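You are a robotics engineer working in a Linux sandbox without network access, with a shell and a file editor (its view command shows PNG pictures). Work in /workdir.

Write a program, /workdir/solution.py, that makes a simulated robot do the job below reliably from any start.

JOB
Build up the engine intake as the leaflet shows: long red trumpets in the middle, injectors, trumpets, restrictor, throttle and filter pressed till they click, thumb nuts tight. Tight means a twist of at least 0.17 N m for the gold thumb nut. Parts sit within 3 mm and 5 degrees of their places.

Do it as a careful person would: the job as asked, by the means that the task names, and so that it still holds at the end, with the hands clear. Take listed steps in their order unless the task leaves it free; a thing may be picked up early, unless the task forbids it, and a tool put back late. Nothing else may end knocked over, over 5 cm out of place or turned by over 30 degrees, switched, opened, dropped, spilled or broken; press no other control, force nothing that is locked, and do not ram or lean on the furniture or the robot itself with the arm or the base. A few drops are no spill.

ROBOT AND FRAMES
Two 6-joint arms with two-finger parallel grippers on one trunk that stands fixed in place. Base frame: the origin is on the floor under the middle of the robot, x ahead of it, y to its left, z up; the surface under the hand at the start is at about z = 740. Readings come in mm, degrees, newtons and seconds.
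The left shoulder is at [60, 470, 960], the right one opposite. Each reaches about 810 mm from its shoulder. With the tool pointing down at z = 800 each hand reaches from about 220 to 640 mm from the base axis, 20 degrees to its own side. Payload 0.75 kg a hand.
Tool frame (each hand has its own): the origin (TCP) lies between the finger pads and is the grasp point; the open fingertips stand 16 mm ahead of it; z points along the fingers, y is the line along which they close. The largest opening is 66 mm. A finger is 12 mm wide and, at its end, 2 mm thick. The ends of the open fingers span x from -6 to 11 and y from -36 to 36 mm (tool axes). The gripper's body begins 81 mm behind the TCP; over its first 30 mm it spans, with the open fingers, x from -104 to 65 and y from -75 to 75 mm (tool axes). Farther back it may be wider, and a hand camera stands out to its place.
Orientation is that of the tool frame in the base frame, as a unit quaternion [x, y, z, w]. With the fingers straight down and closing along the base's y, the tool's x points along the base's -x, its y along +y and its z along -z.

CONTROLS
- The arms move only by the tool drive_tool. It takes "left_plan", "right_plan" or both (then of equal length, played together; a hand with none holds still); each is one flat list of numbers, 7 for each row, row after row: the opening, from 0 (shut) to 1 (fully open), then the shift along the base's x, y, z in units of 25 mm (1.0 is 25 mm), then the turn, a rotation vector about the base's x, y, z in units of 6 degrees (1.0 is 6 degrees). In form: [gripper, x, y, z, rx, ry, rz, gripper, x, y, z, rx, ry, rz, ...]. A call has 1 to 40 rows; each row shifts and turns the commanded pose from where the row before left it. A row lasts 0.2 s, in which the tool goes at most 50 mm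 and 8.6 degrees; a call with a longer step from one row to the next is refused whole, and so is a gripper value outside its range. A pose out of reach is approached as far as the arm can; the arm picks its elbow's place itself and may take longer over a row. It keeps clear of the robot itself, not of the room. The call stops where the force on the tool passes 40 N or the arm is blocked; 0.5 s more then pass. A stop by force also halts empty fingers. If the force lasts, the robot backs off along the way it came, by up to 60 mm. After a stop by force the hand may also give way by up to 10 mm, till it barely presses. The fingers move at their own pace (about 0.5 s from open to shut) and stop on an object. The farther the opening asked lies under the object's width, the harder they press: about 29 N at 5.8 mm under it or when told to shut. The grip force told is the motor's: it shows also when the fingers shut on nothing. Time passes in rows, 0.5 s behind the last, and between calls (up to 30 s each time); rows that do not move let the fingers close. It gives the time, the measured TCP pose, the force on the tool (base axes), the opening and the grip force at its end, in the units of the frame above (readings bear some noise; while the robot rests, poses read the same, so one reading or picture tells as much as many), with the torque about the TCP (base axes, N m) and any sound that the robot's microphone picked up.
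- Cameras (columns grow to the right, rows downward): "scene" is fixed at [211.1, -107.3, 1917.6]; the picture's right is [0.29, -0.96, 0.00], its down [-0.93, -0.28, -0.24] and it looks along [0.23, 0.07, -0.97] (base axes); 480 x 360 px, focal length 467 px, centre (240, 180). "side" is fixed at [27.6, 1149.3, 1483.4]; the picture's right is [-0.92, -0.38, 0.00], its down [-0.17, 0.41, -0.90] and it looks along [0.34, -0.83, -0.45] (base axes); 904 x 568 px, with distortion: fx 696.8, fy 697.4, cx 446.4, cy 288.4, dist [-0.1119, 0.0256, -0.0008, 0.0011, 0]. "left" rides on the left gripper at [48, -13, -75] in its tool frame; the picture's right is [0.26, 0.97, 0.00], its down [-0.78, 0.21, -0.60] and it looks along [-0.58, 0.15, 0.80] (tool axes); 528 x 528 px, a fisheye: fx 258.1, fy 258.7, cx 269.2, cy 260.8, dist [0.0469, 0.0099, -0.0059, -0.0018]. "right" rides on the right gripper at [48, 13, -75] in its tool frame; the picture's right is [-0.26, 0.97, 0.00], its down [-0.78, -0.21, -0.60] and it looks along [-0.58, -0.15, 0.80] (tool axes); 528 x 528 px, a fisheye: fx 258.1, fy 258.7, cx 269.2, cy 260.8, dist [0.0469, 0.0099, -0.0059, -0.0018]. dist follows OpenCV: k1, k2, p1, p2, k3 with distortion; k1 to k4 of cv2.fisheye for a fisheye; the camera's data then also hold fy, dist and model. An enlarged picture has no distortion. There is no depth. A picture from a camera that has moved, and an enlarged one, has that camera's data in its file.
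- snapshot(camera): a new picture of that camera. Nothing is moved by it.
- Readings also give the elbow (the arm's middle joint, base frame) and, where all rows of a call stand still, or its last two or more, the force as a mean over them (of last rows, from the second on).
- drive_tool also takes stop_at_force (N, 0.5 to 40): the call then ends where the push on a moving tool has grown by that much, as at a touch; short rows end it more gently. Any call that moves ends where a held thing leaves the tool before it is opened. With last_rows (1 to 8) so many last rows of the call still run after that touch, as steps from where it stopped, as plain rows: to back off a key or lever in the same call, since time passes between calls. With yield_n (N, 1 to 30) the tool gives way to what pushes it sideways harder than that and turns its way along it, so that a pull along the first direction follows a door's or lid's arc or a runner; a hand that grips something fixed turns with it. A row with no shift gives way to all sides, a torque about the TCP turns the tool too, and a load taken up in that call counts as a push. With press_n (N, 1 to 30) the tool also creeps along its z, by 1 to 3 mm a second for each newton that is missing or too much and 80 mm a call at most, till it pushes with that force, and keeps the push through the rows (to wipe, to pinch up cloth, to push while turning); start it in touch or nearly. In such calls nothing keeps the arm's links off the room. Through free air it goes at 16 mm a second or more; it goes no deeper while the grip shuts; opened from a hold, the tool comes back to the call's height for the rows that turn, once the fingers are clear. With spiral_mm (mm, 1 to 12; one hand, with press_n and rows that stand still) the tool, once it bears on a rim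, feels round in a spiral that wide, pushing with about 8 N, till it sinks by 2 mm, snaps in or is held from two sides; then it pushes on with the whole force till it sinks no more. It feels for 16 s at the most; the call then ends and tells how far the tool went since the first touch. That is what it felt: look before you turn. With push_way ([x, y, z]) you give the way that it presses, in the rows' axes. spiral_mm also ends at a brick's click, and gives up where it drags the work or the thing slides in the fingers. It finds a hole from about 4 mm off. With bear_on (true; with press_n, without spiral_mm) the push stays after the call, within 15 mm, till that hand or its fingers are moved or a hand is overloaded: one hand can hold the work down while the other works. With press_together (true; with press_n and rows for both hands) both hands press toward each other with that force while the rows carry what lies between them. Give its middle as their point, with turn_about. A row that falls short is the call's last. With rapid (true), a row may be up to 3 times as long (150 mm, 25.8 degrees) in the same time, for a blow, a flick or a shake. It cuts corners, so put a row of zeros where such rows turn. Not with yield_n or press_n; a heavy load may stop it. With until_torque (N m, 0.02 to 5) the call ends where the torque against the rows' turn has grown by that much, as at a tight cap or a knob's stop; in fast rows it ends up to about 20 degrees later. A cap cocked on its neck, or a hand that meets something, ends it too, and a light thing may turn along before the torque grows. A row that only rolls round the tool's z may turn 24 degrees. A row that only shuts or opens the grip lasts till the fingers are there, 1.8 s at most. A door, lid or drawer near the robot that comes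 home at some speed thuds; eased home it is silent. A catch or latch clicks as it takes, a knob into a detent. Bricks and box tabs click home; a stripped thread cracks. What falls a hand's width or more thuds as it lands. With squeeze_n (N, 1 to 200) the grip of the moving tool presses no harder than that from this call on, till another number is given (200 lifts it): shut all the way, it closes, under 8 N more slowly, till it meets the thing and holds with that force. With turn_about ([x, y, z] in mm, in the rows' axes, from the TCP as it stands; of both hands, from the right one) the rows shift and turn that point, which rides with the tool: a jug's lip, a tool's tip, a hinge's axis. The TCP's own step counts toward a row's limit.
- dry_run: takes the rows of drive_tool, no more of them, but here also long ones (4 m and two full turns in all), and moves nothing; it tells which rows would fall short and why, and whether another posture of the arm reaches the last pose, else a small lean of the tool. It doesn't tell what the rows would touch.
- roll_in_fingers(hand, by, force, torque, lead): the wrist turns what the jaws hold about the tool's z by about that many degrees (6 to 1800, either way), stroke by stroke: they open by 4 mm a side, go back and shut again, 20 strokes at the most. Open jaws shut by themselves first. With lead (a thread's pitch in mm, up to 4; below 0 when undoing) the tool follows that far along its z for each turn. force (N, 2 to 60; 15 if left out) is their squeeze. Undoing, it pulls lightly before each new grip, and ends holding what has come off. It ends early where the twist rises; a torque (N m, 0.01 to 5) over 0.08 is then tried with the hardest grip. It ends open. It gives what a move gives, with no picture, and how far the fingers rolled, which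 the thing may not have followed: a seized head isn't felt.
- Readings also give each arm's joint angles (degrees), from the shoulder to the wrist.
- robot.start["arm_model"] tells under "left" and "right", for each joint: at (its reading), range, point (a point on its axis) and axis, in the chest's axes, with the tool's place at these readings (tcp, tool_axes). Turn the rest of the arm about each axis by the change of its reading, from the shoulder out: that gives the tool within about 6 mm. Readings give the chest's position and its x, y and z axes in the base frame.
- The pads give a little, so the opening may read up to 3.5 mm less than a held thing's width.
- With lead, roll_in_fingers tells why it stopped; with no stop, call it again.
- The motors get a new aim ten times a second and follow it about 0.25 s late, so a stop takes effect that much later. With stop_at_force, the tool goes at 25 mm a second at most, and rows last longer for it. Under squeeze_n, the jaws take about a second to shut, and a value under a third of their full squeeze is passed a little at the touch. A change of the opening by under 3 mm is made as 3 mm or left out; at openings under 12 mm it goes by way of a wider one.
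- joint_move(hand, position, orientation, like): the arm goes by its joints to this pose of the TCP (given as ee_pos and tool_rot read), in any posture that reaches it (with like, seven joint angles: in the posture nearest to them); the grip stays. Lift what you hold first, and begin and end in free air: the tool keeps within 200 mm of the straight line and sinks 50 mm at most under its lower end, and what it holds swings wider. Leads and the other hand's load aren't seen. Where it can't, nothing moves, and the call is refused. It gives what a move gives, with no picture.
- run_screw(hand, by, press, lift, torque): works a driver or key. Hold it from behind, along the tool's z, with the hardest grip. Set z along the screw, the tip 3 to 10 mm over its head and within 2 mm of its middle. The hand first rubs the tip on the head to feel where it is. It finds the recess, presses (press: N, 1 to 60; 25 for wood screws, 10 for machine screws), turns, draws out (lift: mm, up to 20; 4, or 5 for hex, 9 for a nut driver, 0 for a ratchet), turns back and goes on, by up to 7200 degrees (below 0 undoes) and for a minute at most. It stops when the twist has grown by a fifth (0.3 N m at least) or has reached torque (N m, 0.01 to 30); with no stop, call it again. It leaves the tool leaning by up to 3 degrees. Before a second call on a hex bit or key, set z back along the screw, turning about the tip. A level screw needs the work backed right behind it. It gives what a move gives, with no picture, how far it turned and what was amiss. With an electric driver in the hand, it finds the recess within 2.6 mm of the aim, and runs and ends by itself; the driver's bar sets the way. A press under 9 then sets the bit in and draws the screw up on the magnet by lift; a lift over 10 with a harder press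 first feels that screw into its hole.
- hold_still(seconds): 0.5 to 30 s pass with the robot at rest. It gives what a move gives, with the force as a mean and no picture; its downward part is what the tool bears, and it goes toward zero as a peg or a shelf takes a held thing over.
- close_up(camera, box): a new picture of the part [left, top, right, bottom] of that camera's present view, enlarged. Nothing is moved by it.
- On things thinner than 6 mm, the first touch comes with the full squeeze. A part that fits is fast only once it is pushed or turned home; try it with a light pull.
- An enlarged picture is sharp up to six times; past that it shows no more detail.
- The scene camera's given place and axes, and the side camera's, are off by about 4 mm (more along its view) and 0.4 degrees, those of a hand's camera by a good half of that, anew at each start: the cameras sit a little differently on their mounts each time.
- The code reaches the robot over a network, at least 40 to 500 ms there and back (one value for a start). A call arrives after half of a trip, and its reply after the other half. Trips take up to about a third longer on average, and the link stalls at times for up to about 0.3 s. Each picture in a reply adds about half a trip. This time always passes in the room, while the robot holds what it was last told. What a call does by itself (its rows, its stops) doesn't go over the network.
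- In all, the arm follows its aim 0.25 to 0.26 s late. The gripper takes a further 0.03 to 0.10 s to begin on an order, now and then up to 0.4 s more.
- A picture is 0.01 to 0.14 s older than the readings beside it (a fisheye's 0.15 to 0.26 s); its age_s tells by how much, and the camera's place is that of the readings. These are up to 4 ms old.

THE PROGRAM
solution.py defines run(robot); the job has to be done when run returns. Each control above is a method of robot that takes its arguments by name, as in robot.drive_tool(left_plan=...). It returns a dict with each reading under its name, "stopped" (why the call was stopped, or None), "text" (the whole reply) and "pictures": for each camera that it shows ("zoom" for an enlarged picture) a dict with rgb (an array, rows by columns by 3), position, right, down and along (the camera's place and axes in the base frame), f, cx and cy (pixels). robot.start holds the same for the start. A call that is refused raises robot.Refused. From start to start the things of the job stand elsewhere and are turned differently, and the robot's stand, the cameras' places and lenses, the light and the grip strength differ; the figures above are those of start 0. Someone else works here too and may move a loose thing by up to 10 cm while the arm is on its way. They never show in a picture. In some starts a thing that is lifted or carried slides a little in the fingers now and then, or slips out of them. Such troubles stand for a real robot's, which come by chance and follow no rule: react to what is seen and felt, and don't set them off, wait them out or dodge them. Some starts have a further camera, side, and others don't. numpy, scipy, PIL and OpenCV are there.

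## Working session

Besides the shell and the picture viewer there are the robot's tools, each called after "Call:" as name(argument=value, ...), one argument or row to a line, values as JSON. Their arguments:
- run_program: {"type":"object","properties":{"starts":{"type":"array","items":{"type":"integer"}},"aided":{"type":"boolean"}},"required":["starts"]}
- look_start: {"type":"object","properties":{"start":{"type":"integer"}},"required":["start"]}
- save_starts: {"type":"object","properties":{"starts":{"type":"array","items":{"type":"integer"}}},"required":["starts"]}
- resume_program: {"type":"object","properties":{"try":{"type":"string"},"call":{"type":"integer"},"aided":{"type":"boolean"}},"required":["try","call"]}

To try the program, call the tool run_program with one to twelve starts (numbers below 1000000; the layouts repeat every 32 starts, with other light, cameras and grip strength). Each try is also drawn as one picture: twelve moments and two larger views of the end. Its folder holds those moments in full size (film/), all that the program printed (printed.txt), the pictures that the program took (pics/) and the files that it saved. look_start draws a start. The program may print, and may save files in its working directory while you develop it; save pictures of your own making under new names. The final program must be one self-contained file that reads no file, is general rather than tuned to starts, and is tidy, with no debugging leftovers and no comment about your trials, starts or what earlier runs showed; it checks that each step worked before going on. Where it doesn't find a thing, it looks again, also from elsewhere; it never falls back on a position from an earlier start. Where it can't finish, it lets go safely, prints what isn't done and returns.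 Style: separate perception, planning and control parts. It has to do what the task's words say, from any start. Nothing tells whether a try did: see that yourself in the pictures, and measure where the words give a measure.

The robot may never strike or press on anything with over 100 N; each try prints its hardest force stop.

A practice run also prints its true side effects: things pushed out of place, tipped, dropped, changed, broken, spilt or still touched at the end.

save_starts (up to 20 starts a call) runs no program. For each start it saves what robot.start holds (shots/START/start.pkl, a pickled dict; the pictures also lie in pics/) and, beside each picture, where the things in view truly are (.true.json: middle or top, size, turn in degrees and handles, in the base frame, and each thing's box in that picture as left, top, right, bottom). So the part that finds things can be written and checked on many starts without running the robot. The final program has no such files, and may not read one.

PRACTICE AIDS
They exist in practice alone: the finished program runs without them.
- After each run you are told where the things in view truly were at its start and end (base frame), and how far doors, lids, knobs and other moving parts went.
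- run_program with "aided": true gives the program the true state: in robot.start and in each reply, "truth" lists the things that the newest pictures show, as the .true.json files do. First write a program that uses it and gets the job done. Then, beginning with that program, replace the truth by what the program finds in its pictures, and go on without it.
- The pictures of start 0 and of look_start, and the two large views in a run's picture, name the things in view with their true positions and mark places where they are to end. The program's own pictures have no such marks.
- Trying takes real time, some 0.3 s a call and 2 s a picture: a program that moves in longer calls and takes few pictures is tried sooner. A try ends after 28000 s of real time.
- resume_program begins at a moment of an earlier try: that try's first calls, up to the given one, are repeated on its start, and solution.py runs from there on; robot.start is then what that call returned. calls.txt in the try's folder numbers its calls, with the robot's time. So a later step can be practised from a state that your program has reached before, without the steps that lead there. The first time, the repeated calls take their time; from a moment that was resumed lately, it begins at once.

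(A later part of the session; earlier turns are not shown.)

```bash
cd /workdir && cat src/g_arm.py src/h_bench.py
```

```text
# ======================================================================================
# Control: one arm
# ======================================================================================
ROW_SHIFT, ROW_TURN = 42.0, 7.5 * DEG
FAST_TURN = 1.5 * DEG   # a joint that ends a move with a longer row may coast on
PIXELS_PER_MM = 4.5
DITHER = np.array([0, 0, 0, 0, 0, 1.5]) * DEG
STIFFNESS = np.array([68, 265, 240, 58, 100, 18]) * 1000.0   # N mm per radian


class Calibration:
    """Where an arm's tool and camera truly are at a reading. The numbers are the offsets of the six
    joints, the shift of the shoulder and the twist of the camera on its mount."""

    SIGMA = np.r_[np.full(6, 2.5 * DEG), 8.0, 8.0, 3.0, spread(2.5, 0.3)]
    NOISE = spread(0.35, 0.1)

    def __init__(self, shoulder, mount):
        self.shoulder, self.mount = shoulder, mount
        self.numbers, self.sightings = np.zeros(15), []

    def tool(self, q, numbers=None):
        numbers = self.numbers if numbers is None else numbers
        return shifted(tool_pose(q + numbers[:6]), self.shoulder + numbers[6:9])

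    def camera(self, q, numbers=None):
        numbers = self.numbers if numbers is None else numbers
        return self.tool(q, numbers) @ self.mount @ nudge(numbers[9:])

    def joints(self, T):
        return joint_angles(shifted(T, -self.shoulder - self.numbers[6:9])) - self.numbers[:6]

    def learn(self, q, fit, true_pose):
        """Takes in a fit, made about the tool at the reading q, of a thing whose pose is known."""
        pivot = self.tool(q)
        covariance = np.linalg.inv(fit.info + np.diag(spread(30, 15) ** -2)) + np.diag(self.NOISE ** 2)
        seen = inv(self.camera(q)) @ fit.T @ inv(true_pose) @ pivot
        self.sightings = self.sightings[-39:] + [(q, inv(pivot), seen, np.linalg.inv(np.linalg.cholesky(covariance)))]
        misses = lambda n: np.array([w @ twist_of(back @ self.camera(at, n) @ T) for at, back, T, w in self.sightings])
        for _ in range(2):
            now = misses(self.numbers)
            trust = (1 + (now ** 2).mean(1, keepdims=True) / 6) ** -0.5
            J = np.array([((misses(self.numbers + 1e-3 * s) - now) * trust).ravel() * 1e3 for s in np.diag(self.SIGMA)]).T
            self.numbers = self.numbers - self.SIGMA * np.linalg.solve(
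                J.T @ J + np.eye(15), J.T @ (now * trust).ravel() + self.numbers / self.SIGMA)


def jacobian(q, spot=PINCH):
    """How a spot of the tool moves and the tool turns with each joint."""
    T = tool_pose(q)
    moved = [tool_pose(q + 1e-6 * e) for e in np.eye(6)]
    turn = lambda D: np.array([D[2, 1], D[0, 2], D[1, 0]])
    return np.array([np.r_[apply(M, spot) - apply(T, spot), turn(M[:3, :3] @ T[:3, :3].T)] for M in moved]).T * 1e6


def give(q, down):
    """How far the joints give under a force (N) that presses the pinch down."""
    return -down * jacobian(q)[2] / STIFFNESS


def friction(q, weight):
    """How far the command must lie from the joint angles q for them to stay there with a weight (N) in
    the hand: the middle and the half width of the band in which friction holds them."""
    load, sag = 6.3 * np.sin(q[1] + ELBOW_OFFSET) + 2.4 * np.sin(q[1] + q[2]) + 1.4, give(q, weight)
    middle = -np.array([0, 0.155 * load, 0.37, 0, 0, 0]) * DEG - sag
    return middle, np.array([0.17, 0.1 * load, 0.35, 0.03, 0.03, 0.03]) * DEG + 0.55 * np.abs(sag)


class Arm:
    """Moves one arm along true poses, making up for its offsets and for the friction and the give of
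    its joints. `sense` tells for each joint where in its band of friction it is (-1 to 1). In free air
    the command follows from that and from where the arm has got to; while the hand touches something
    it is kept in `command`."""

    def __init__(self, robot, name):
        self.robot, self.name = robot, name
        self.take(robot.start)
        self.shoulder = np.add(robot.start["chest position"], robot.start["arm_model"][name]["point"][1]).round()
        self.mount = inv(self.read_pose) @ View.of(robot.start["pictures"][name]).T
        self.calibration = Calibration(self.shoulder, self.mount)
        self.sense, self.borne, self.command = np.zeros(6), 0.0, None
        self.aim_opening = FULL_OPENING
        self.load, self.in_tool = None, None
        self.sounds = []

    def take(self, reply):
        read = lambda key: np.array(reply[f"{self.name}_{key}"], float)
        self.read_pose = pose(Rotation.from_quat(read("tool_rot")).as_matrix(), read("ee_pos"))
        self.force, self.moment, self.opening = read("force"), read("moment"), float(read("opening"))
        self.reply, self.stopped = reply, reply.get("stopped") or ""

    @property
    def q(self):
        return joint_angles(shifted(self.read_pose, -self.shoulder))

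    @property
    def tool(self):
        return self.calibration.tool(self.q)

    def holds(self, kind):
        return abs(self.opening - GRIPS[kind].width + 1) < 0.22 * GRIPS[kind].width + 1

    def play(self, rows, **options):
        """Drives the rows; tells whether they all ran."""
        for first in range(0, len(rows), 40):
            plan = [float(number) for row in rows[first:first + 40] for number in row]
            self.take(self.robot.drive_tool(**{f"{self.name}_plan": plan}, **options))
            self.sounds.append(str(self.reply.get("heard")))
            if self.stopped:
                self.command = self.q if "now the measured one" in self.stopped else None
                break
        if self.load and not self.holds(self.load.kind):
            raise Mishap(f"the {self.load.kind.name} has left the fingers")
        return not self.stopped

    def still(self, count=1):
        return [[self.aim_opening / FULL_OPENING, 0, 0, 0, 0, 0, 0]] * count

    def holding_command(self, q):
        middle, band = friction(q, self.borne)
        return q + middle + band * self.sense

    def present_command(self):
        return self.holding_command(self.q) if self.command is None else self.command

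    def send(self, start, commands, touching=False, rest=0, **options):
        """Takes the command through these joint angles, one to a row. The wrist follows small turns only
        along with larger ones, so the hand rolls a little to and fro in rows that hardly turn it."""
        path, rows = [start], []
        for k, q in enumerate(commands):
            turning = np.abs(q - path[-1]).max() > 3 * DEG
            path.append(q if turning else q + DITHER / 2 * (-1) ** (len(commands) - k))
        poses = [tool_pose(q) for q in [*path, commands[-1] + DITHER, commands[-1]]]
        for A, B in zip(poses, poses[1:]):
            shift, turn = B[:3, 3] - A[:3, 3], rotvec(B[:3, :3] @ A[:3, :3].T)
            parts = int(max(length(shift) / 49.5, length(turn) / (8.5 * DEG))) + 1
            rows += [[self.aim_opening / FULL_OPENING, *shift / (25 * parts), *turn / (6 * DEG * parts)]] * parts
        self.command = commands[-1] if touching else None
        return self.play(rows + self.still(rest), **options)

    def go(self, joints, down=0.0, **options):
        """Takes the arm through these joint angles, bearing down with a force (N) on what it touches."""
        start, commands, way = self.present_command(), [], [self.q, *joints]
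        self.borne = GRIPS[self.load.kind].weight if self.load else 0.0
        for last, q in zip(way, joints):
            self.sense = np.clip(self.sense + (q - last) / (0.03 * DEG), -1, 1)
            commands.append(self.holding_command(q) + give(q, down))
        ran = self.send(start, commands, **options)
        if self.command is None:
            band = friction(self.q, self.borne)[1]
            slid = (np.ptp(way, axis=0) > 1.5 * band) & (np.abs(way[-1] - way[-2]) < FAST_TURN)
            self.sense = np.where(slid, self.sense, np.clip(self.sense + (way[-1] - self.q) / band, -1, 1))
        return ran

    def follow(self, poses, opening=None, **options):
        """Goes through poses, one to a row."""
        self.aim_opening = self.aim_opening if opening is None else opening
        return self.go([self.calibration.joints(T) for T in poses], **options)

    def slide(self, goal, step=ROW_SHIFT, **options):
        """Goes straight to a pose."""
        return self.follow(between(self.tool, goal, step), **options)

    def rise(self, height):
        return self.slide(shifted(self.tool, height * UP), 12)

    def swing(self, point, lean, heading, **options):
        """Turns the tool about the upright through a point that it pinches."""
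        start = heading + wrap(heading_of(self.tool) - heading)
        headings = np.linspace(start, heading, int(abs(heading - start) / (8 * DEG)) + 2)[1:]
        return self.follow([hand_pose(point, h, lean) for h in headings], **options)

    def offset(self, goal):
        """Where the foot of the load is, seen from its goal."""
        return (self.tool @ self.in_tool)[:3, 3] - goal[:3, 3]

    def push(self, force, touch=None, rows=3):
        """Bears down with a force (N) on what the hand touches, or met at the joint angles `touch`; with no
        force, the arm relaxes."""
        q, start = self.q if touch is None else touch, self.present_command()
        self.sense, self.borne = np.clip(give(q, force) / (0.5 * DEG), -1, 1), 0.0
        goal = self.holding_command(q) + give(q, force)
        return self.send(start, [start + (goal - start) * k / rows for k in range(1, rows + 1)], touching=True, rest=1)

    def shoulder_turn(self, q, drop):
        """The turn of the shoulder alone that lowers the pinch by `drop`."""
        return np.eye(6)[1] * -drop / jacobian(q + self.calibration.numbers[:6])[2, 1]

    def above(self, T, height):
        """The pose from which a dip by `height` leads to T."""
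        q = self.calibration.joints(T)
        return self.calibration.tool(q - self.shoulder_turn(q, height))

    def dip(self, drop, **options):
        """Lowers the hand by the shoulder alone, which keeps the friction of the other joints out of its way."""
        turn, rows = self.shoulder_turn(self.q, drop), int(abs(drop) / 3) + 1
        return self.go([self.q + turn * k / rows for k in range(1, rows + 1)], **options)

    def gap_to(self, goal, across, along, spot, turn):
        """The gap between the tool and a goal, and how the joints close it. Its units are `along` for a spot of
        the tool on the way of a dip, `across` beside that way, and `turn` for the tool's turn."""
        J, tool = jacobian(self.q + self.calibration.numbers[:6], spot), self.tool
        scale = np.diag(1 / np.r_[across, across, along, np.full(3, turn)])
        scale[:2, 2] = -J[:2, 1] / J[2, 1] / across
        return scale @ J, scale @ np.r_[apply(goal, spot) - apply(tool, spot), rotvec(goal[:3, :3] @ tool[:3, :3].T)]

    def settle(self, goal, across, along, spot=PINCH, turn=1.3 * DEG, tries=7):
        """Corrects the pose till the gap to a goal is within its units; a small gap is partly chance."""
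        for _ in range(tries):
            J, gap = self.gap_to(goal, across, along, spot, turn)
            size = max(length(gap[:2]), abs(gap[2]), length(gap[3:]) / 1.5)
            if size < 1:
                return True
            self.go([self.q + self.correction(J, gap) * np.interp(size, (1, 4), (0.7, 1))])
        return False

    def creep(self, goal, spot):
        """Goes slowly to a pose close by, in touch with something."""
        step = self.correction(*self.gap_to(goal, 0.6, 1.0, spot, 1.5 * DEG))
        rows = int(length(goal[:3, 3] - self.tool[:3, 3]) / 3) + 1
        return self.go([self.q + step * k / rows for k in range(1, rows + 1)], touching=True)

    def correction(self, J, gap):
        """The cheapest change of the joints that closes a gap. Each of the big joints brings in an error when it
        moves, above all when it turns back, so it is left alone if its part matters little."""
        options = []
        for big in itertools.product((0, 1), repeat=3):
            free = np.r_[big, 1, 1, 1]
            step = np.linalg.solve((J * free).T @ (J * free) + np.eye(6) / (6 * DEG) ** 2, (J * free).T @ gap)
            errors = free * np.array([0.04, 0.06, 0.06, 0, 0, 0]) * DEG * np.where(step * self.sense < 0, 2, 1)
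            options.append((((J @ step - gap) ** 2).sum() + ((J * errors) ** 2).sum(), step))
        return min(options, key=lambda option: option[0])[1]

    def set_jaws(self, opening, squeeze=200):
        self.aim_opening = opening
        self.play(self.still(), squeeze_n=squeeze)

    def heard(self, sound):
        return any(sound in heard for heard in self.sounds)

    def look(self, around=None, radius=np.inf):
        """A picture from the hand, enlarged to a ball about a point if that is small, and the reading it belongs to."""
        whole = View.of(self.robot.start["pictures"][self.name])
        whole.T = self.calibration.camera(self.q)
        distance = 1.0 if around is None else length(around - whole.T[:3, 3])
        half = max(whole.focal[0] * radius / distance, 44)
        if half > 170:
            view = View.of(self.robot.snapshot(camera=self.name)["pictures"][self.name])
        else:
            middle = np.clip(whole.project(around), half, whole.size - half)
            box = [float(v) for v in np.r_[middle - half, middle + half]]
            view = View.of(self.robot.close_up(camera=self.name, box=box)["pictures"]["zoom"])
            view = view.shrunk(min(1.0, PIXELS_PER_MM * distance / view.focal[0]))
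        q = joint_angles(shifted(view.T @ inv(self.mount), -self.shoulder))
        view.T = self.calibration.camera(q)
        return view, q


# ======================================================================================
# Perception: what is where
# ======================================================================================
LOOSE_KINDS = (RAIL, RACK, COVER, SHORT, LONG, RESTRICTOR, NUT, FILTER, THROTTLE, PILLAR)
SEEN, SURE = 0.36, 0.5   # the support of a fit that counts, and of one that needs no second look


def spin_doubt(kind):
    """By how many degrees a thing may be turned about its axis from where it is thought to be."""
    return 5 if kind in (INJECTOR, THROTTLE, NUT) else 1.5 if kind.period else 0


def best_fit(fit_near, guess):
    """Fits a thing near a guess; where that is poor, also near the outcome of a wider search."""
    fit = fit_near(guess, 1)
    return fit if fit.support > SURE else max(fit, fit_near(fit_near(guess, 3).T, 1), key=lambda found: found.support)


class Bench:
    """What is known of the things on the table, and the looks that keep it up to date."""

    def __init__(self, robot):
        self.robot = robot
        self.things, self.jig, self.leaflet, self.table = [], None, None, None

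    def others(self, *left_out):
        return [thing for thing in self.things if thing not in left_out]

    def loose(self, kind):
        return [thing for thing in self.things if thing.kind is kind and thing.seat is None]

    def occupant(self, seat):
        return next((thing for thing in self.things if thing.seat is seat), None)

    def scene_view(self):
        whole = View.of(self.robot.start["pictures"]["scene"])
        tile = whole.size / 3 + 2
        area = whole.project(np.array([(x, y, TABLE_Z) for x in np.arange(220, 800, 20) for y in np.arange(-540, 541, 20)], float))
        tiles = []
        for corner in itertools.product(*[np.linspace(0, size - side, 3) for size, side in zip(whole.size, tile)]):
            if ((area > corner) & (area < corner + tile)).all(1).any():
                box = [float(v) for v in (*corner, *(corner + tile))]
                tiles.append(View.of(self.robot.close_up(camera="scene", box=box)["pictures"]["zoom"]))
        return plan_view(tiles)

    def survey(self):
        """Finds the loose things anew, and at first the fixed ones. The arms have to be out of the way."""
        survey = Survey(self.scene_view())
        if self.jig is None:
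            self.jig = next(iter(survey.find(JIG, [], 1)), None)
            if self.jig is None:
                raise Mishap("the jig wasn't found")
            self.table, self.leaflet = survey.table_top(), survey.find_leaflet(self.jig)
        self.things = [self.jig, self.leaflet] + [thing for thing in self.things if thing.seat]
        for kind in LOOSE_KINDS:
            missing = kind.count - sum(thing.kind is kind for thing in self.things)
            self.things += survey.find(kind, self.things, missing) if missing else []
        for rack in self.loose(RACK):
            self.things += survey.find_injectors(rack)

    def sight_jig(self, arm, shift, turn_deg):
        """Learns from a look at the jig where the hand truly is."""
        view, q = arm.look()
        tool = arm.calibration.tool(q)
        hiders = [fingers(tool, arm.opening)] + self.others(self.jig)
        fit = EdgeFitter(view, JIG.solids, self.jig.T, spread(shift, turn_deg), pivot=tool, hiders=hiders, step=2.0).run(5)
        if fit.support > SEEN:
            arm.calibration.learn(q, fit, self.jig.T)

    def inspect(self, arm, thing, sigma, around=None, radius=None):
        """Fits a thing that the hand is above."""
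        kind = thing.kind
        view, q = arm.look(apply(thing.T, around or (0, 0, kind.height / 2)), radius or length(kind.high - kind.low) / 2 + 2.5 * sigma[0])
        hiders = [fingers(arm.calibration.tool(q), arm.opening)] + self.others(thing)
        fit = EdgeFitter(view, kind.solids, thing.T, sigma, hiders=hiders).run()
        if kind is THROTTLE and fit.support < SURE:
            turned = EdgeFitter(view, kind.solids, best_turn(view, Thing(kind, fit.T), hiders), sigma, hiders=hiders).run()
            return max(fit, turned, key=lambda found: found.support)
        return fit

    def check_load(self, arm):
        """Looks how the load lies in the fingers."""
        kind = arm.load.kind

        def fit_near(guess, doubt):
            view, q = arm.look(apply(arm.tool @ guess, (0, 0, kind.height / 2)), length(kind.high - kind.low) / 2 + 6 * doubt)
            tool = arm.calibration.tool(q)
            hiders = [fingers(tool, arm.opening)] + self.others(arm.load)
            fit = EdgeFitter(view, kind.solids, tool @ guess, spread((2, 1, 2), (1.5, 3, spin_doubt(kind))) * doubt,
                             pivot=upright(*apply(tool, PINCH), heading_of(tool)), hiders=hiders).run()
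            return Fit(inv(tool) @ fit.T, fit.support)

        fit = best_fit(fit_near, arm.in_tool)
        if fit.support < SEEN:
            raise Mishap(f"the {kind.name} doesn't show in the fingers")
        arm.in_tool, arm.load.T = fit.T, arm.tool @ fit.T

    def find_seat(self, arm, seat):
        """Where a seat is, after a look at the part that takes it."""
        goal = self.jig.T @ seat.T
        for host in (thing for thing in self.things if thing.kind is seat.host):
            mouth = (0, 0, host.kind.height)
            fit = self.inspect(arm, host, spread((1.5, 1.5, 1.5), (0.3, 0.3, 0.5 if host.kind.period else 0)), mouth, 45)
            if fit.support > SEEN:
                goal = shifted(goal, apply(fit.T, mouth) - apply(self.jig.T @ host.seat.T, mouth))
        return goal

    def check_seated(self, arm, part):
        """Looks at a part that was set on the jig; returns how far it stands above its seat."""
        goal = self.jig.T @ part.seat.T
        for doubt in (1, 2):
            fit = self.inspect(arm, part, spread((1.2, 1.2, 2), (0.6, 0.6, spin_doubt(part.kind))) * doubt)
            off = inv(goal) @ fit.T
            if fit.support > SEEN and length(off[:2, 3]) < 3.5 and off[2, 3] < part.seat.rest + 3.5 and tilt_of(off) < 4 * DEG:
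                part.T = upright(*fit.T[:3, 3], yaw_of(fit.T))
                return off[2, 3]
        part.seat = None
        raise Mishap(f"the {part.kind.name} isn't in its place")
```

```bash
cd /workdir && cat src/i_job.py
```

```text
# ======================================================================================
# The job
# ======================================================================================
# Where a hand looks at the jig from: x and y (toward its own side) from the jig, height, heading
# against the arm's own, and lean.
SIGHTING_STANCES = ((-130, 110, 215, 0, 15), (-170, 20, 200, 45, 30), (-60, 190, 190, -35, 35), (-150, 60, 185, 10, 38),
                    (-110, 150, 240, -40, 5), (-190, 90, 180, 50, 8), (-70, 60, 200, 0, 28))
PUSHES = (8, 14, 20, 25, 29, 32)   # N
AIMS = [rot_z(k * 137 * DEG)[:, 0] * miss for k, miss in enumerate((0, 0, 0.8, 0.8, 0.8, 0, 1.2, 1.2, 1.2, 1.2, 1.2))]


class Job:
    def __init__(self, robot):
        self.arms = [Arm(robot, name) for name in ("left", "right")]
        self.bench = Bench(robot)
        self.done = []

    # ---- moving about

    def travel(self, arm, goal, opening=None):
        balls = hand_balls(max(arm.opening, opening or 0), arm.mount[:3, 3])
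        if arm.load:
            balls = np.vstack([balls, load_balls(arm.load.kind, arm.in_tool)])
        for _ in range(3):
            corners, poses = plan_route(arm, goal, balls, self.bench.others(arm.load)), []
            for A, B in zip([arm.tool] + corners, corners):
                if length(twist_of(inv(A) @ B) / spread(3, 1)) > 1 or B is goal:
                    poses += sweep(arm, A, B, ROW_SHIFT, ROW_TURN) + [B]
            if arm.follow(poses[:-1], opening):
                return
            arm.rise(20)
        raise Mishap(f"the {arm.name} arm was stopped on its way")

    def park(self, *arms):
        for arm in arms:
            side = np.sign(arm.shoulder[1])
            parked = hand_pose(np.array([230, side * 680, 1080.0]), side * 45 * DEG, 10 * DEG)
            if length(arm.tool[:3, 3] - parked[:3, 3]) > 40:
                self.travel(arm, parked)

    def make_room(self, arm):
        self.park(*[other for other in self.arms if other is not arm])

    def calibrate(self, arm):
        self.make_room(arm)
        side = np.sign(arm.shoulder[1])
        for x, y, z, heading, lean in SIGHTING_STANCES:
            point = apply(self.bench.jig.T, (x, side * y, z))
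            T = hand_pose(point, natural_heading(arm, point) + side * heading * DEG, lean * DEG)
            self.travel(arm, from_polar(arm, polar(arm, T)), FULL_OPENING)
            self.bench.sight_jig(arm, *((8, 3) if len(arm.calibration.sightings) < 2 else (4, 1.5)))
        if len(arm.calibration.sightings) < 4:
            raise Mishap(f"the {arm.name} hand doesn't see the jig")

    # ---- taking and setting down

    def pick(self, move):
        arm, thing, kind = move.arm, move.thing, move.thing.kind
        self.make_room(arm)
        grasp = inv(thing.T) @ move.pick
        self.travel(arm, shifted(move.pick, PICK_LIFT * UP), GRIPS[kind].opening)
        fit = self.bench.inspect(arm, thing, spread((4, 4, 2), (0.3, 0.3, spin_doubt(kind))))
        if fit.support < SEEN:
            raise Mishap(f"the {kind.name} is not where it was")
        target = upright(*fit.T[:3, 3], yaw_of(fit.T if kind.period else thing.T)) @ grasp
        thing.T = move.origin = upright(*fit.T[:3, 3], yaw_of(fit.T))
        move.pick = target
        arm.slide(shifted(target, 4 * UP), 15)
        arm.settle(target, 1.0, 1.2)
        arm.set_jaws(0, GRIPS[kind].squeeze)
        if not arm.holds(kind):
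            arm.set_jaws(GRIPS[kind].opening)
            raise Mishap(f"the fingers missed the {kind.name}")
        arm.load, arm.in_tool, thing.move = thing, inv(arm.tool) @ thing.T, move
        arm.rise(PICK_LIFT + 5)
        self.bench.check_load(arm)

    def carrying_pose(self, arm, goal, heading):
        """The tool's pose that puts the load at a goal; a round load may be turned as the heading has it."""
        period = arm.load.kind.period
        turn = wrap(heading - heading_of(goal @ inv(arm.in_tool)))
        turn = np.round(turn / period) * period if period else turn
        return goal @ upright(0, 0, 0, turn) @ inv(arm.in_tool)

    def lower(self, arm, goal, gap):
        """Lets the load down to a gap above its goal, giving way sideways; tells whether it got there."""
        R, foot = arm.tool[:3, :3], arm.in_tool[:3, 3]
        while True:
            before = arm.offset(goal)
            point = apply(arm.tool, foot) - np.r_[np.clip(before[:2], -0.7, 0.7), min(before[2] - gap + 3, 20)]
            arm.creep(pose(R, point - R @ foot), foot)
            if not gap + 2 < arm.offset(goal)[2] < before[2] - 2.5:
                return arm.offset(goal)[2] <= gap + 2

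    def release(self, arm):
        thing = arm.load
        arm.push(0)
        arm.load = None
        arm.set_jaws(GRIPS[thing.kind].opening)
        arm.rise(PICK_LIFT)

    def aim(self, arm, goal, heading, depth):
        """Brings the load to just above a goal that takes it `depth` deep, and dips it in; tells whether it went in."""
        start = arm.above(shifted(self.carrying_pose(arm, goal, heading), depth * UP), 5.5)
        arm.slide(start, 5)
        arm.settle(start, 0.6, 2.5, arm.in_tool[:3, 3], (0.45 if arm.load.kind.high[1] > 100 else 1.3) * DEG)
        arm.dip(arm.offset(goal)[2] - depth + 5, touching=True)
        if depth and arm.offset(goal)[2] > depth - 3:
            arm.push(4)
        return not depth or arm.offset(goal)[2] < depth - 3

    def put_down(self, arm, goal, heading):
        thing = arm.load
        depth = RACK.height - RACK_FLOOR_Z if thing.kind is INJECTOR else 0
        self.travel(arm, shifted(self.carrying_pose(arm, goal, heading), (depth + 16) * UP))
        for shift in AIMS:
            self.bench.check_load(arm)
            if self.aim(arm, shifted(goal, shift), heading, depth):
                break
            arm.push(0)
            arm.rise(14)
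        self.lower(arm, goal, -1)
        T = arm.tool @ arm.in_tool
        thing.T = upright(*T[:2, 3], goal[2, 3], yaw_of(T))
        self.release(arm)

    # ---- fitting parts

    def hover(self, move, seat):
        """Holds the load above its seat and looks at both; returns where the seat is seen to be."""
        arm, goal = move.arm, self.bench.jig.T @ seat.T
        high = shifted(self.carrying_pose(arm, goal, heading_of(move.place)), (seat.depth + 16) * UP)
        if length(arm.offset(goal)[:2]) > 10:
            self.travel(arm, high)
        else:
            arm.slide(high, 8)
        self.bench.check_load(arm)
        self.bench.sight_jig(arm, 2, 0.7)
        goal = self.bench.find_seat(arm, seat)
        T = self.carrying_pose(arm, goal, heading_of(move.place))
        if abs(lean_of(T) - lean_of(move.place)) > 4 * DEG and not has_room(arm, T, self.bench.others(arm.load)):
            raise Mishap(f"the {arm.load.kind.name} lies askew in the fingers")
        return goal

    def bed_down(self, arm, goal, seat):
        """Lets a load that has entered its seat down into it; tells whether it rests there."""
        self.lower(arm, goal, seat.rest)
        arm.push(5)
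        self.bench.check_load(arm)
        off = inv(goal) @ arm.load.T
        return off[2, 3] < seat.rest + 3 and length(off[:2, 3]) < 3.5 and tilt_of(off) < 4 * DEG

    def press(self, arm, part, most):
        """Pushes down ever harder till the part clicks, the hand slides or `most` (N) is reached."""
        touch, start = arm.q, arm.tool[2, 3]
        for force in PUSHES:
            if arm.heard("snap") or force > most or arm.tool[2, 3] < start - 7:
                break
            arm.push(force, touch)
        part.clicked = arm.heard("snap")

    def insert(self, move, seat):
        arm, part = move.arm, move.thing
        for shift in AIMS:
            goal = self.hover(move, seat)
            arm.sounds, part.seat = [], seat
            entered = self.aim(arm, shifted(goal, shift), heading_of(move.place), seat.depth)
            if entered and self.bed_down(arm, goal, seat) or arm.heard("snap"):
                break
            arm.push(0)
            arm.rise(seat.depth + 10 - arm.offset(goal)[2])
            part.seat = None
        else:
            raise Mishap(f"the {part.kind.name} doesn't go in")
        self.press(arm, part, GRIPS[part.kind].push)
        part.T = shifted(goal, (0 if part.clicked else seat.rest) * UP)
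        self.release(arm)

    def press_home(self, part, tried):
        """Presses from above on a part that rests in its seat, from a stance unlike those that were tried."""
        press = PRESSES[part.kind]
        arm, heading, lean = plan_press(self.arms, part, self.bench.others(part), tried)
        tried.append((arm, heading, lean))
        self.make_room(arm)
        self.travel(arm, hand_pose(apply(part.T, (0, 0, press.height + 35)), heading, lean, TIP), press.opening)
        self.bench.check_seated(arm, part)
        point = apply(part.T, (0, 0, press.height))
        start = arm.above(hand_pose(point, heading, lean, TIP), 5.5)
        arm.slide(shifted(start, 2 * UP), 8)
        arm.settle(start, 0.6, 2.0, TIP)
        arm.sounds = []
        arm.set_jaws(press.width)
        arm.dip(apply(arm.tool, TIP)[2] - point[2] + 3, touching=True)
        self.press(arm, part, PUSHES[-1] if len(tried) > 2 else 25)
        arm.push(0)
        arm.set_jaws(press.opening)
        arm.rise(PICK_LIFT)
        self.bench.check_seated(arm, part)

    def stroke(self, arm, nut, lean, first, last):
        """Turns a nut by one stroke, which ends early if the fingers work their way off it; tells whether they had it."""
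        point = apply(nut.T, (0, 0, 10.5))
        T = hand_pose(point, first, lean)
        if arm.tool[2, 3] > T[2, 3] + 8:
            arm.slide(shifted(T, 3 * UP), 8)
        arm.settle(T, 1.5, 1.2)
        arm.set_jaws(0)
        gripped, start = arm.holds(NUT), apply(arm.tool, PINCH)
        for heading in np.linspace(first, last, int(np.ceil((first - last) / (33 * DEG))) + 1)[1:]:
            if arm.holds(NUT) and length((apply(arm.tool, PINCH) - start)[:2]) < 5:
                gripped &= arm.swing(point - 0.3 * UP, lean, heading, down=3, touching=True)
        arm.push(0)
        arm.set_jaws(GRIPS[NUT].opening)
        arm.swing(point + 3 * UP, lean, first)
        return gripped

    def screw_down(self, nut):
        """Turns a nut till it is down and its flutes show that it withstands the hardest grip, which slides
        round it only at about twice the twist that is asked for."""
        arm, lean, first, last = plan_strokes(self.arms, nut.T, self.bench.others(nut))
        self.make_room(arm)
        self.travel(arm, hand_pose(apply(nut.T, (0, 0, 35)), first, lean), GRIPS[NUT].opening)
        self.bench.check_seated(arm, nut)
        turns = [FLUTE] * 3
        for _ in range(int(12 * 2 * np.pi / (first - last))):
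            before, gripped = yaw_of(nut.T), self.stroke(arm, nut, lean, first, last)
            rise, turn = self.bench.check_seated(arm, nut), abs(wrap(yaw_of(nut.T) - before, FLUTE))
            turns += [turn] if gripped or turn > 3 * DEG else []
            if sum(turns[-3:]) < 8 * DEG and rise < 3.5:
                arm.rise(PICK_LIFT)
                return
        raise Mishap("a nut didn't get tight")

    # ---- the steps

    def bring(self, seat, candidates=None):
        """Takes a part to its seat, by way of the table if no hand can do that in one go; returns it."""
        bench = self.bench
        for _ in range(3):
            candidates = candidates or bench.loose(seat.kind)
            if not candidates:
                raise Mishap(f"no {seat.kind.name} was found")
            move = Planner(self.arms, bench.things, bench.table).next_move(candidates, bench.jig.T @ seat.T, seat.depth + 12)
            if move.arm is None:
                break
            self.pick(move)
            if move.goal[2, 3] > TABLE_Z + 5:
                self.insert(move, seat)
                return move.thing
            self.put_down(move.arm, move.goal, heading_of(move.place))
        raise Mishap(f"no hand can bring the {seat.kind.name} to its place")

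    def look_at(self, part):
        """Makes sure that a part that was set on the jig is there."""
        arm, above = part.move.arm, shifted(part.move.place, PICK_LIFT * UP)
        if length(arm.tool[:3, 3] - above[:3, 3]) > 25:
            self.make_room(arm)
            self.travel(arm, above, GRIPS[part.kind].opening)
        self.bench.check_seated(arm, part)

    def askew(self, part):
        """How far a part that has a front is turned from its place."""
        return abs(wrap(yaw_of(part.T) - yaw_of(self.bench.jig.T))) if part.kind.period == 2 * np.pi else 0.0

    def install(self, seat):
        """Sets a part in its seat and presses or screws it home. A click locks its turn, so a part that is
        askew before that is taken up again."""
        part, tried = self.bench.occupant(seat) or self.bring(seat), []
        self.look_at(part)
        if part.kind is NUT:
            self.screw_down(part)
        while part.kind in PRESSES and not part.clicked:
            if len(tried) == 7:
                raise Mishap(f"the {part.kind.name} didn't click")
            if self.askew(part) > 3 * DEG:
                part.seat = None
                part = self.bring(seat, [part])
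                self.look_at(part)
            if not part.clicked:
                self.press_home(part, tried)

    def empty_hands(self):
        """Puts back what the hands still hold, and takes them out of the way."""
        for arm in self.arms:
            thing = arm.load
            if thing and thing.seat is None and arm.holds(thing.kind):
                self.put_down(arm, thing.move.origin, heading_of(thing.move.pick))
            elif thing:
                arm.load = None
                if thing.seat:
                    thing.T = shifted(self.bench.jig.T @ thing.seat.T, thing.seat.rest * UP)
                arm.push(0)
                arm.set_jaws(GRIPS[thing.kind].opening)
                arm.rise(PICK_LIFT)
        self.park(*self.arms)

    def look_round(self):
        self.empty_hands()
        self.bench.survey()

    def persist(self, step, *arguments):
        """Does a step; after a mishap it looks round and tries again."""
        for attempt in range(6):
            try:
                if attempt:
                    self.look_round()
                return step(*arguments)
            except Mishap as mishap:
                reason = str(mishap)
        raise Trouble(reason)

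    def in_order(self, seats):
        """The seats of a step, those first that lie farthest from the parts, so that no part is carried past its like."""
        middle = np.mean([thing.T[1, 3] for thing in self.bench.loose(seats[0].kind)] or [0])
        return sorted(seats, key=lambda seat: -abs((self.bench.jig.T @ seat.T)[1, 3] - middle))

    def prepare(self):
        self.persist(self.look_round)
        for arm in self.arms:
            self.persist(self.calibrate, arm)

    def do_step(self, name, seats):
        for seat in self.in_order(seats):
            self.persist(self.install, seat)
        self.done.append(name)


def run(robot):
    job = Job(robot)
    try:
        job.prepare()
        for name, seats in LEAFLET_STEPS:
            job.do_step(name, seats)
    except (Trouble, robot.Refused) as trouble:
        print(f"Stopped, as {trouble}. Not done:", ", ".join(name for name, _ in LEAFLET_STEPS if name not in job.done))
    try:
        job.empty_hands()
    except (Mishap, robot.Refused) as trouble:
        print(f"The hands are not clear, as {trouble}.")
```

```bash
cd /workdir && cat dev/hooks.py dev/xlib.py dev/x8.py dev/ed.py dev/p1.py dev/st.py dev/lg.sh dev/vis.py
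```

```text
# ---------------- development hooks (never part of the final program)
import pickle, time, os, sys, traceback
np.set_printoptions(precision=2, suppress=True, linewidth=200)
class Spy:
    def __init__(s, robot, first=0):
        s._r=robot; s.start=robot.start; s.Refused=robot.Refused; s.n=first; s.clock=0; s.log=[]; s.out=open('log.txt','w'); s.fits=0; s.t0=time.time()
    def __getattr__(s, name):
        f=getattr(s._r,name)
        def call(**kw):
            s.n+=1
            r=f(**kw); s.clock=r.get('clock',s.clock)
            s.log.append((s.n,name,kw,{k:v for k,v in r.items() if k!='pictures'}))
            extra=[l.replace('tool went since the first touch','went') for l in r['text'].split('\n') if not l.startswith(('left','right','clock','chest','stopped','stops so'))] if name not in('snapshot','close_up') else []
            if r.get('stopped') or extra: say('  !',name if name!='drive_tool' else '',{k:v for k,v in kw.items() if 'plan' not in k and k!='push_way'},(r.get('stopped') or '').replace('the commanded pose is now the measured one','CMD=MEAS').replace('it sank and bears again, or is held from two sides','SANK').replace('stopped in ',''),extra)
            return r
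        return call
SPY=None
def say(*a):
    print('%4d %6.1f'%(SPY.n,SPY.clock),*a,file=SPY.out,flush=True)
def picture(view,fitter=None,fit=None,s=1):
    im=cv2.resize(view.rgb,None,fx=s,fy=s,interpolation=cv2.INTER_CUBIC)
    if fitter is not None and len(getattr(fitter,'points',()))>0:
        uv,n,_=fitter.image(fit.twist); gap,st=fitter.offsets(uv,n,0.8)
        for p,g,w in zip(uv,gap,st):
            cv2.circle(im,tuple(np.round(((p+0.5)*s-0.5)*16).astype(int)),12,(0,255,0) if abs(g)<0.8 and w>0.4 else (255,0,255),-1,cv2.LINE_AA,4)
    return im
_run=EdgeFitter.run
def _spy_run(self,*a,**k):
    t=time.time(); f=_run(self,*a,**k)
    if self.view.T[2,3]<1500:
        name=next((k.name for k in ALL_KINDS if k.solids is self.solids),'mix').replace(' ','_')
        SPY.fits+=1; os.makedirs('fits',exist_ok=True); tag='fits/%04d_%03d_%s'%(SPY.n,SPY.fits,name)
        cv2.imwrite(tag+'.jpg',picture(self.view,self,f)[...,::-1])
        dump_fit(tag,self,f,name)
        say('  fit',name,'sup %.2f n %d'%(f.support,f.count),f.twist/spread(1,1),'%.1fs'%(time.time()-t))
    return f
def dump_fit(tag,F,f,name):
    v=F.view
    pickle.dump(dict(rgb=cv2.imencode('.png',v.rgb)[1],T=v.T,focal=v.focal,centre=v.centre,fisheye=v.fisheye,name=name,guess=F.guess,sigma=F.sigma,pivot=F.pivot,fit=f.T,step=F.step,
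        hiders=[(h.kind.name,h.T) if hasattr(h,'kind') else ([s.corners for s in h.solids if hasattr(s,'corners')],h.T) for h in F.hiders]),open(tag+'.pkl','wb'))
EdgeFitter.run=_spy_run
ALL_KINDS=[v for v in list(globals().values()) if isinstance(v,Kind)]
def plain(o):
    if isinstance(o,Kind): return ('KIND',o.name)
    return None
class _P(pickle.Pickler):
    def persistent_id(s,o):
        if isinstance(o,Kind): return 'K:'+o.name
        if isinstance(o,Spy): return 'robot'
        if isinstance(o,type) and globals().get(o.__name__) is o and o.__module__==Kind.__module__: return 'C:'+o.__name__
        for k in ALL_KINDS:
            if o is k.solids: return 'S:'+k.name
class _U(pickle.Unpickler):
    def persistent_load(s,p):
        if p=='robot': return SPY
        if p[0]=='C': return globals()[p[2:]]
        k=next(k for k in ALL_KINDS if k.name==p[2:]); return k if p[0]=='K' else k.solids
def checkpoint(job,name):
    SPY.hold_still(seconds=0.5)
    _P(open('cp_%s.pkl'%name,'wb')).dump((SPY.n,job,FIRST)); say('CHECKPOINT',name)
def restore(path):
    global FIRST
    n,job,FIRST=_U(open(path,'rb')).load(); SPY.n=n; r=SPY.start; SPY.start=FIRST
    for a in job.arms: a.take(r)
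    return job
def run(robot):
    global SPY,FIRST
    SPY=Spy(robot); FIRST=robot.start
    try: main(SPY)
    except Exception: say(traceback.format_exc()); print(traceback.format_exc()[-900:])
    finally: pickle.dump(SPY.log,open('calls.pkl','wb')); print('real %.0fs'%(time.time()-SPY.t0))
def keep(view,name):
    os.makedirs('keep',exist_ok=True); cv2.imwrite('keep/%04d_%s.png'%(SPY.n,name),view.rgb[...,::-1])
    pickle.dump((view.T,view.focal,view.centre,view.fisheye),open('keep/%04d_%s.pkl'%(SPY.n,name),'wb'))
def side_zoom(X,half,name):
    p=SPY.start['pictures'].get('side')
    if p is None: return
    v=View.of(p); P=apply(inv(v.T),X); x=P[:2]/P[2]; r2=x@x; uv=x*(1+p['dist'][0]*r2+p['dist'][1]*r2*r2)*v.focal+v.centre; h=half*v.focal[0]/P[2]
    keep(View.of(SPY.close_up(camera='side',box=[float(a) for a in (uv[0]-h,uv[1]-h*.63,uv[0]+h,uv[1]+h*.63)])['pictures']['zoom']),name)
JOB=None; SEAT=None
def state(arm,tag=''):
    T=arm.tool; say(tag,arm.name[0],'pinch',apply(inv(JOB.bench.jig.T),apply(T,PINCH)).round(1),'h %.0f l %.0f'%(heading_of(T)/DEG,lean_of(T)/DEG),'F',arm.force.round(),'Mz',arm.moment[2],'open',arm.opening)
def rel(T,seat):
    D=inv(JOB.bench.jig.T@seat.T)@T; return np.r_[D[:3,3],D[0,2]/DEG,D[1,2]/DEG,wrap(yaw_of(D),seat.kind.period or 7)/DEG*bool(seat.kind.period)].round(1)
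def where(arm,seat,tag):
    say(tag,'off',rel(arm.tool@arm.in_tool,seat),'F',arm.force.round(),'open',arm.opening)
def truth(name,near=None):
    r=SPY.log[-1][3].get('truth')
    if r is None: return ''
    r=r['things'] if isinstance(r,dict) else r
    L=[t for t in r if name in t['name']]
    if near is not None and L: L=[min(L,key=lambda t:length(np.array(t['centre'])-near))]
    return ['T %s z%s yaw %s tilt %s'%(t['centre'][:2],t.get('foot_top_z'),t.get('yaw'),t.get('tilt')) for t in L]
TRUE_NAME={'fuel rail':'fuel rail','thumb nut':'nut','short trumpet':'short','long trumpet':'long','plenum cover':'cover','air filter':'filter'}
def true_of(thing,T=None): return truth(TRUE_NAME.get(thing.kind.name,thing.kind.name),apply(thing.T if T is None else T,(0,0,thing.kind.height/2)))
def after(cls,name,hook,before=None):
    f=getattr(cls,name)
    def g(s,*a,**k):
        if before: before(s,*a,**k)
        r=f(s,*a,**k)
        if hook: hook(r,s,*a,**k)
        return r
    setattr(cls,name,g)
def _seat(s,seat):
    global SEAT,JOB
    SEAT=seat; JOB=s; say('=====',seat.kind.name,seat.T[:3,3])
def _mis(self,*a):
    Exception.__init__(self,*a); say('MISHAP',*a); print(SPY.n,'MISHAP',*a)
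Mishap.__init__=_mis
after(Job,'install',None,_seat)
after(Planner,'next_move',lambda m,s,*a: say('PLAN','%.1f'%m.cost,*((m.arm.name,'lean %.0f pick %.0f place %.0f'%(lean_of(m.pick)/DEG,heading_of(m.pick)/DEG,heading_of(m.place)/DEG),m.thing.T[:2,3].round(),m.goal[:3,3].round()) if m.arm else ())))
after(Job,'hover',lambda g,s,m,seat:(say('goal',rel(g,seat)) if seat.host else 0))
after(Arm,'dip',None,lambda arm,*a,**k: where(arm,SEAT,'hover') if arm.load and arm.load.seat else state(arm,'hover'))
after(Job,'aim',lambda r,s,arm,*a: where(arm,SEAT,'AIM %s'%r) if arm.load.seat else say('AIM',r))
after(Arm,'settle',lambda r,arm,*a,**k: None if r else say('UNSETTLED',(arm.q/DEG).round()))
after(Job,'stroke',lambda r,s,*a: (say('stroke',r,' '.join(SEG)),SEG.clear()))
SEG=[]
after(Job,'lower',lambda r,s,arm,goal,*a:where(arm,SEAT,'low %s'%r) if goal[2,3]>TABLE_Z+8 else say('down',arm.offset(goal).round(1)))
after(Arm,'push',lambda r,arm,force,*a,**k: (where(arm,SEAT,'push %d'%force) if arm.load else state(arm,'PUSH %d'%force)) if force else None)
after(Bench,'check_load',lambda r,s,arm,*a:say('load',twist_of(inv(pose(p=PINCH))@arm.in_tool@pose(p=(0,0,GRIPS[arm.load.kind].height)))[:3].round(1),'tilt %.1f'%(tilt_of(arm.load.T)/DEG),'open',arm.opening,*true_of(arm.load)))
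after(Bench,'inspect',lambda f,s,arm,thing,*a: say('SEEN',thing.kind.name,'%.2f'%f.support,rel(f.T,thing.seat),'y%.1f'%(yaw_of(f.T)/DEG),*true_of(thing,f.T)) if thing.seat else None)
after(Bench,'survey',lambda r,s: say('SURVEY',{k.name[:5]:len(s.loose(k)) for k in (INJECTOR,*LOOSE_KINDS)}))
after(Arm,'swing',lambda r,arm,point,*a,**k: SEG.append('[%.2f %.1f z%.1f o%.1f%s]'%(arm.moment[2],length((apply(arm.tool,PINCH)-point)[:2]),apply(arm.tool,PINCH)[2]-point[2],arm.opening,'' if r else ' STOP')) if k else None)
_ps=plan_strokes
def plan_strokes(*a):
    r=_ps(*a); say('STROKES',r[0].name,np.array(r[1:])/DEG); return r
def steps(job,first=0,last=10):
    global JOB
    JOB=job
    try:
        for name,seats in LEAFLET_STEPS[first:last]:
            job.do_step(name,seats); checkpoint(job,name.replace(' ','_'))
    except Trouble as t: say('TROUBLE',t); print('TROUBLE',t)
    job.empty_hands(); print('done',len(job.done),'clock',SPY.clock)
_pp=plan_press
def plan_press(*a):
    r=_pp(*a); say('PRESSPLAN',r[0].name,np.array(r[1:])/DEG); return r
def main(robot):
    job=Job(robot); job.prepare(); checkpoint(job,'cal'); steps(job)
def sub(f,a,b,n=1):
    s=open('/workdir/src/'+f).read(); assert s.count(a)>=1,(f,a); open('/workdir/src/'+f,'w').write(s.replace(a,b) if n==0 else s.replace(a,b,n))
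def block(f,start,end,new):
    s=open('/workdir/src/'+f).read(); i=s.index(start); j=s.index(end,i) if end else len(s); open('/workdir/src/'+f,'w').write(s[:i]+new+s[j:])
from fl import *
class FakeArm:
    def __init__(s,name):
        s.name=name; sd=1 if name=='left' else -1; s.shoulder=np.array([60,470.*sd,960]); s.mount=pose(p=(48,-13*sd,-75)); s.calibration=Calibration(s.shoulder,s.mount)
arms=[FakeArm('left'),FakeArm('right')]
def layout(i):
    things=[Thing(KINDS[n.replace(' ','_')],T) for n,T in pickle.load(open(f'/workdir/tmp/lay{i}.pkl','rb'))]
    rack=next(t for t in things if t.kind is RACK)
    things+=[Thing(INJECTOR,rack.T@pose(p=(0,y,RACK_FLOOR_Z))) for y in RACK_SLOTS_Y]
    return things
if __name__=='__main__':
  for i in map(int,sys.argv[1:]):
    things=layout(i); jig=things[0]; table=Slab(rectangle(250,1000,-700,700),-1000,3000); out=[]; t0=time.time()
    for name,seats in LEAFLET_STEPS:
        loose=[t for t in things if t.kind in [s.kind for s in seats] and t.seat is None]; my=np.mean([t.T[1,3] for t in loose])
        o=name[:4]+':'
        for seat in sorted(seats,key=lambda s:-abs((jig.T@s.T)[1,3]-my)):
            for k in range(3):
                m=Planner(arms,things,table).next_move([t for t in things if t.kind is seat.kind and t.seat is None],jig.T@seat.T,seat.depth+12)
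                if m.arm is None: o+=' FAIL'; break
                m.thing.T=m.goal; done=m.goal[2,3]>TABLE_Z+5
                o+=' %s%d/%.0f%s'%(m.arm.name[0].upper(),round(lean_of(m.pick)/DEG),m.cost,'' if done else '>')
                if done: m.thing.seat=seat; break
        out.append(o)
    print(i,jig.T[:2,3].round(),' | '.join(out),'%.0fs'%(time.time()-t0))
import sys,re,glob
# summary of presses / pecks per part for runs
for f in sorted(glob.glob('/workdir/runs/%s_start*/log.txt'%sys.argv[1])):
    print(f.split('/')[-2]); line=''; last=''
    for l in open(f):
        if ' fit ' in l: continue
        w=l.split()
        if len(w)<3: continue
        if w[2]=='=====':
            if line: print('  ',line)
            line='%s %s:'%(w[0],w[3][:5]); strokes=0
        elif w[2]=='PLAN' and len(w)>6: line+=' %s%s'%(w[4][0],w[6])
        elif w[2]=='AIM': line+=' +' if w[3]=='True' else ' -'
        elif w[2] in('push','PUSH') and int(w[3])>=8: line+=' %s%s'%(w[2][0],w[3])
        elif 'snap' in l: line+=' *'
        elif w[2]=='UNSETTLED': line+=' U'
        elif w[2]=='MISHAP': line+=' <%s>'%' '.join(w[-3:])
        elif w[2]=='stroke': line+='!' if w[3]=='True' else '.'
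        elif w[2]=='STROKES': line+=' S%s%s '%(w[3][0],re.findall(r'[\d.]+',l.split('[')[1])[0])
        if 'passed its limit' in l: line+=' F'
    print('  ',line)
#!/bin/bash
# lg.sh run start a b [pattern]
grep -v ' fit ' /workdir/runs/$1_start$2/log.txt | awk -v a=$3 -v b=$4 '$1>=a && $1<=b' | grep -E "${5:-.}" | sed -E 's/^ *([0-9]+) +[0-9.]+ /\1 /; s/ +/ /g; s/\[ /[/g; s/\.0([],  ])/\1/g; s/ \(the readings are from after the stop\)//; s/the force on the tool passed its limit at/FORCE/' | cut -c1-150
import sys,glob,pickle,time
sys.path.insert(0,'/workdir/dev')
from an import sheet,plot,perr,Cam,load,tri
import kin
for f in sorted(glob.glob('/workdir/src/*.py')): exec(compile(open(f).read(),f,'exec'))
np.set_printoptions(precision=2,suppress=True,linewidth=200)
def draw(view,fitter,fit,im=None,s=2,col=(255,0,255)):
    if im is None: im=cv2.resize(view.rgb,None,fx=s,fy=s,interpolation=cv2.INTER_CUBIC)
    if not hasattr(fitter,'points') or len(fitter.points)<1: return im
    uv,n,_=fitter.image(fit.twist); gap,st=fitter.offsets(uv,n,0.8)
    for p,g,w in zip(uv,gap,st):
        cv2.circle(im,tuple(np.round(((p+0.5)*s-0.5)*16).astype(int)),14,(0,255,0) if abs(g)<0.8 and w>0.4 else col,-1,cv2.LINE_AA,4)
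    return im
```

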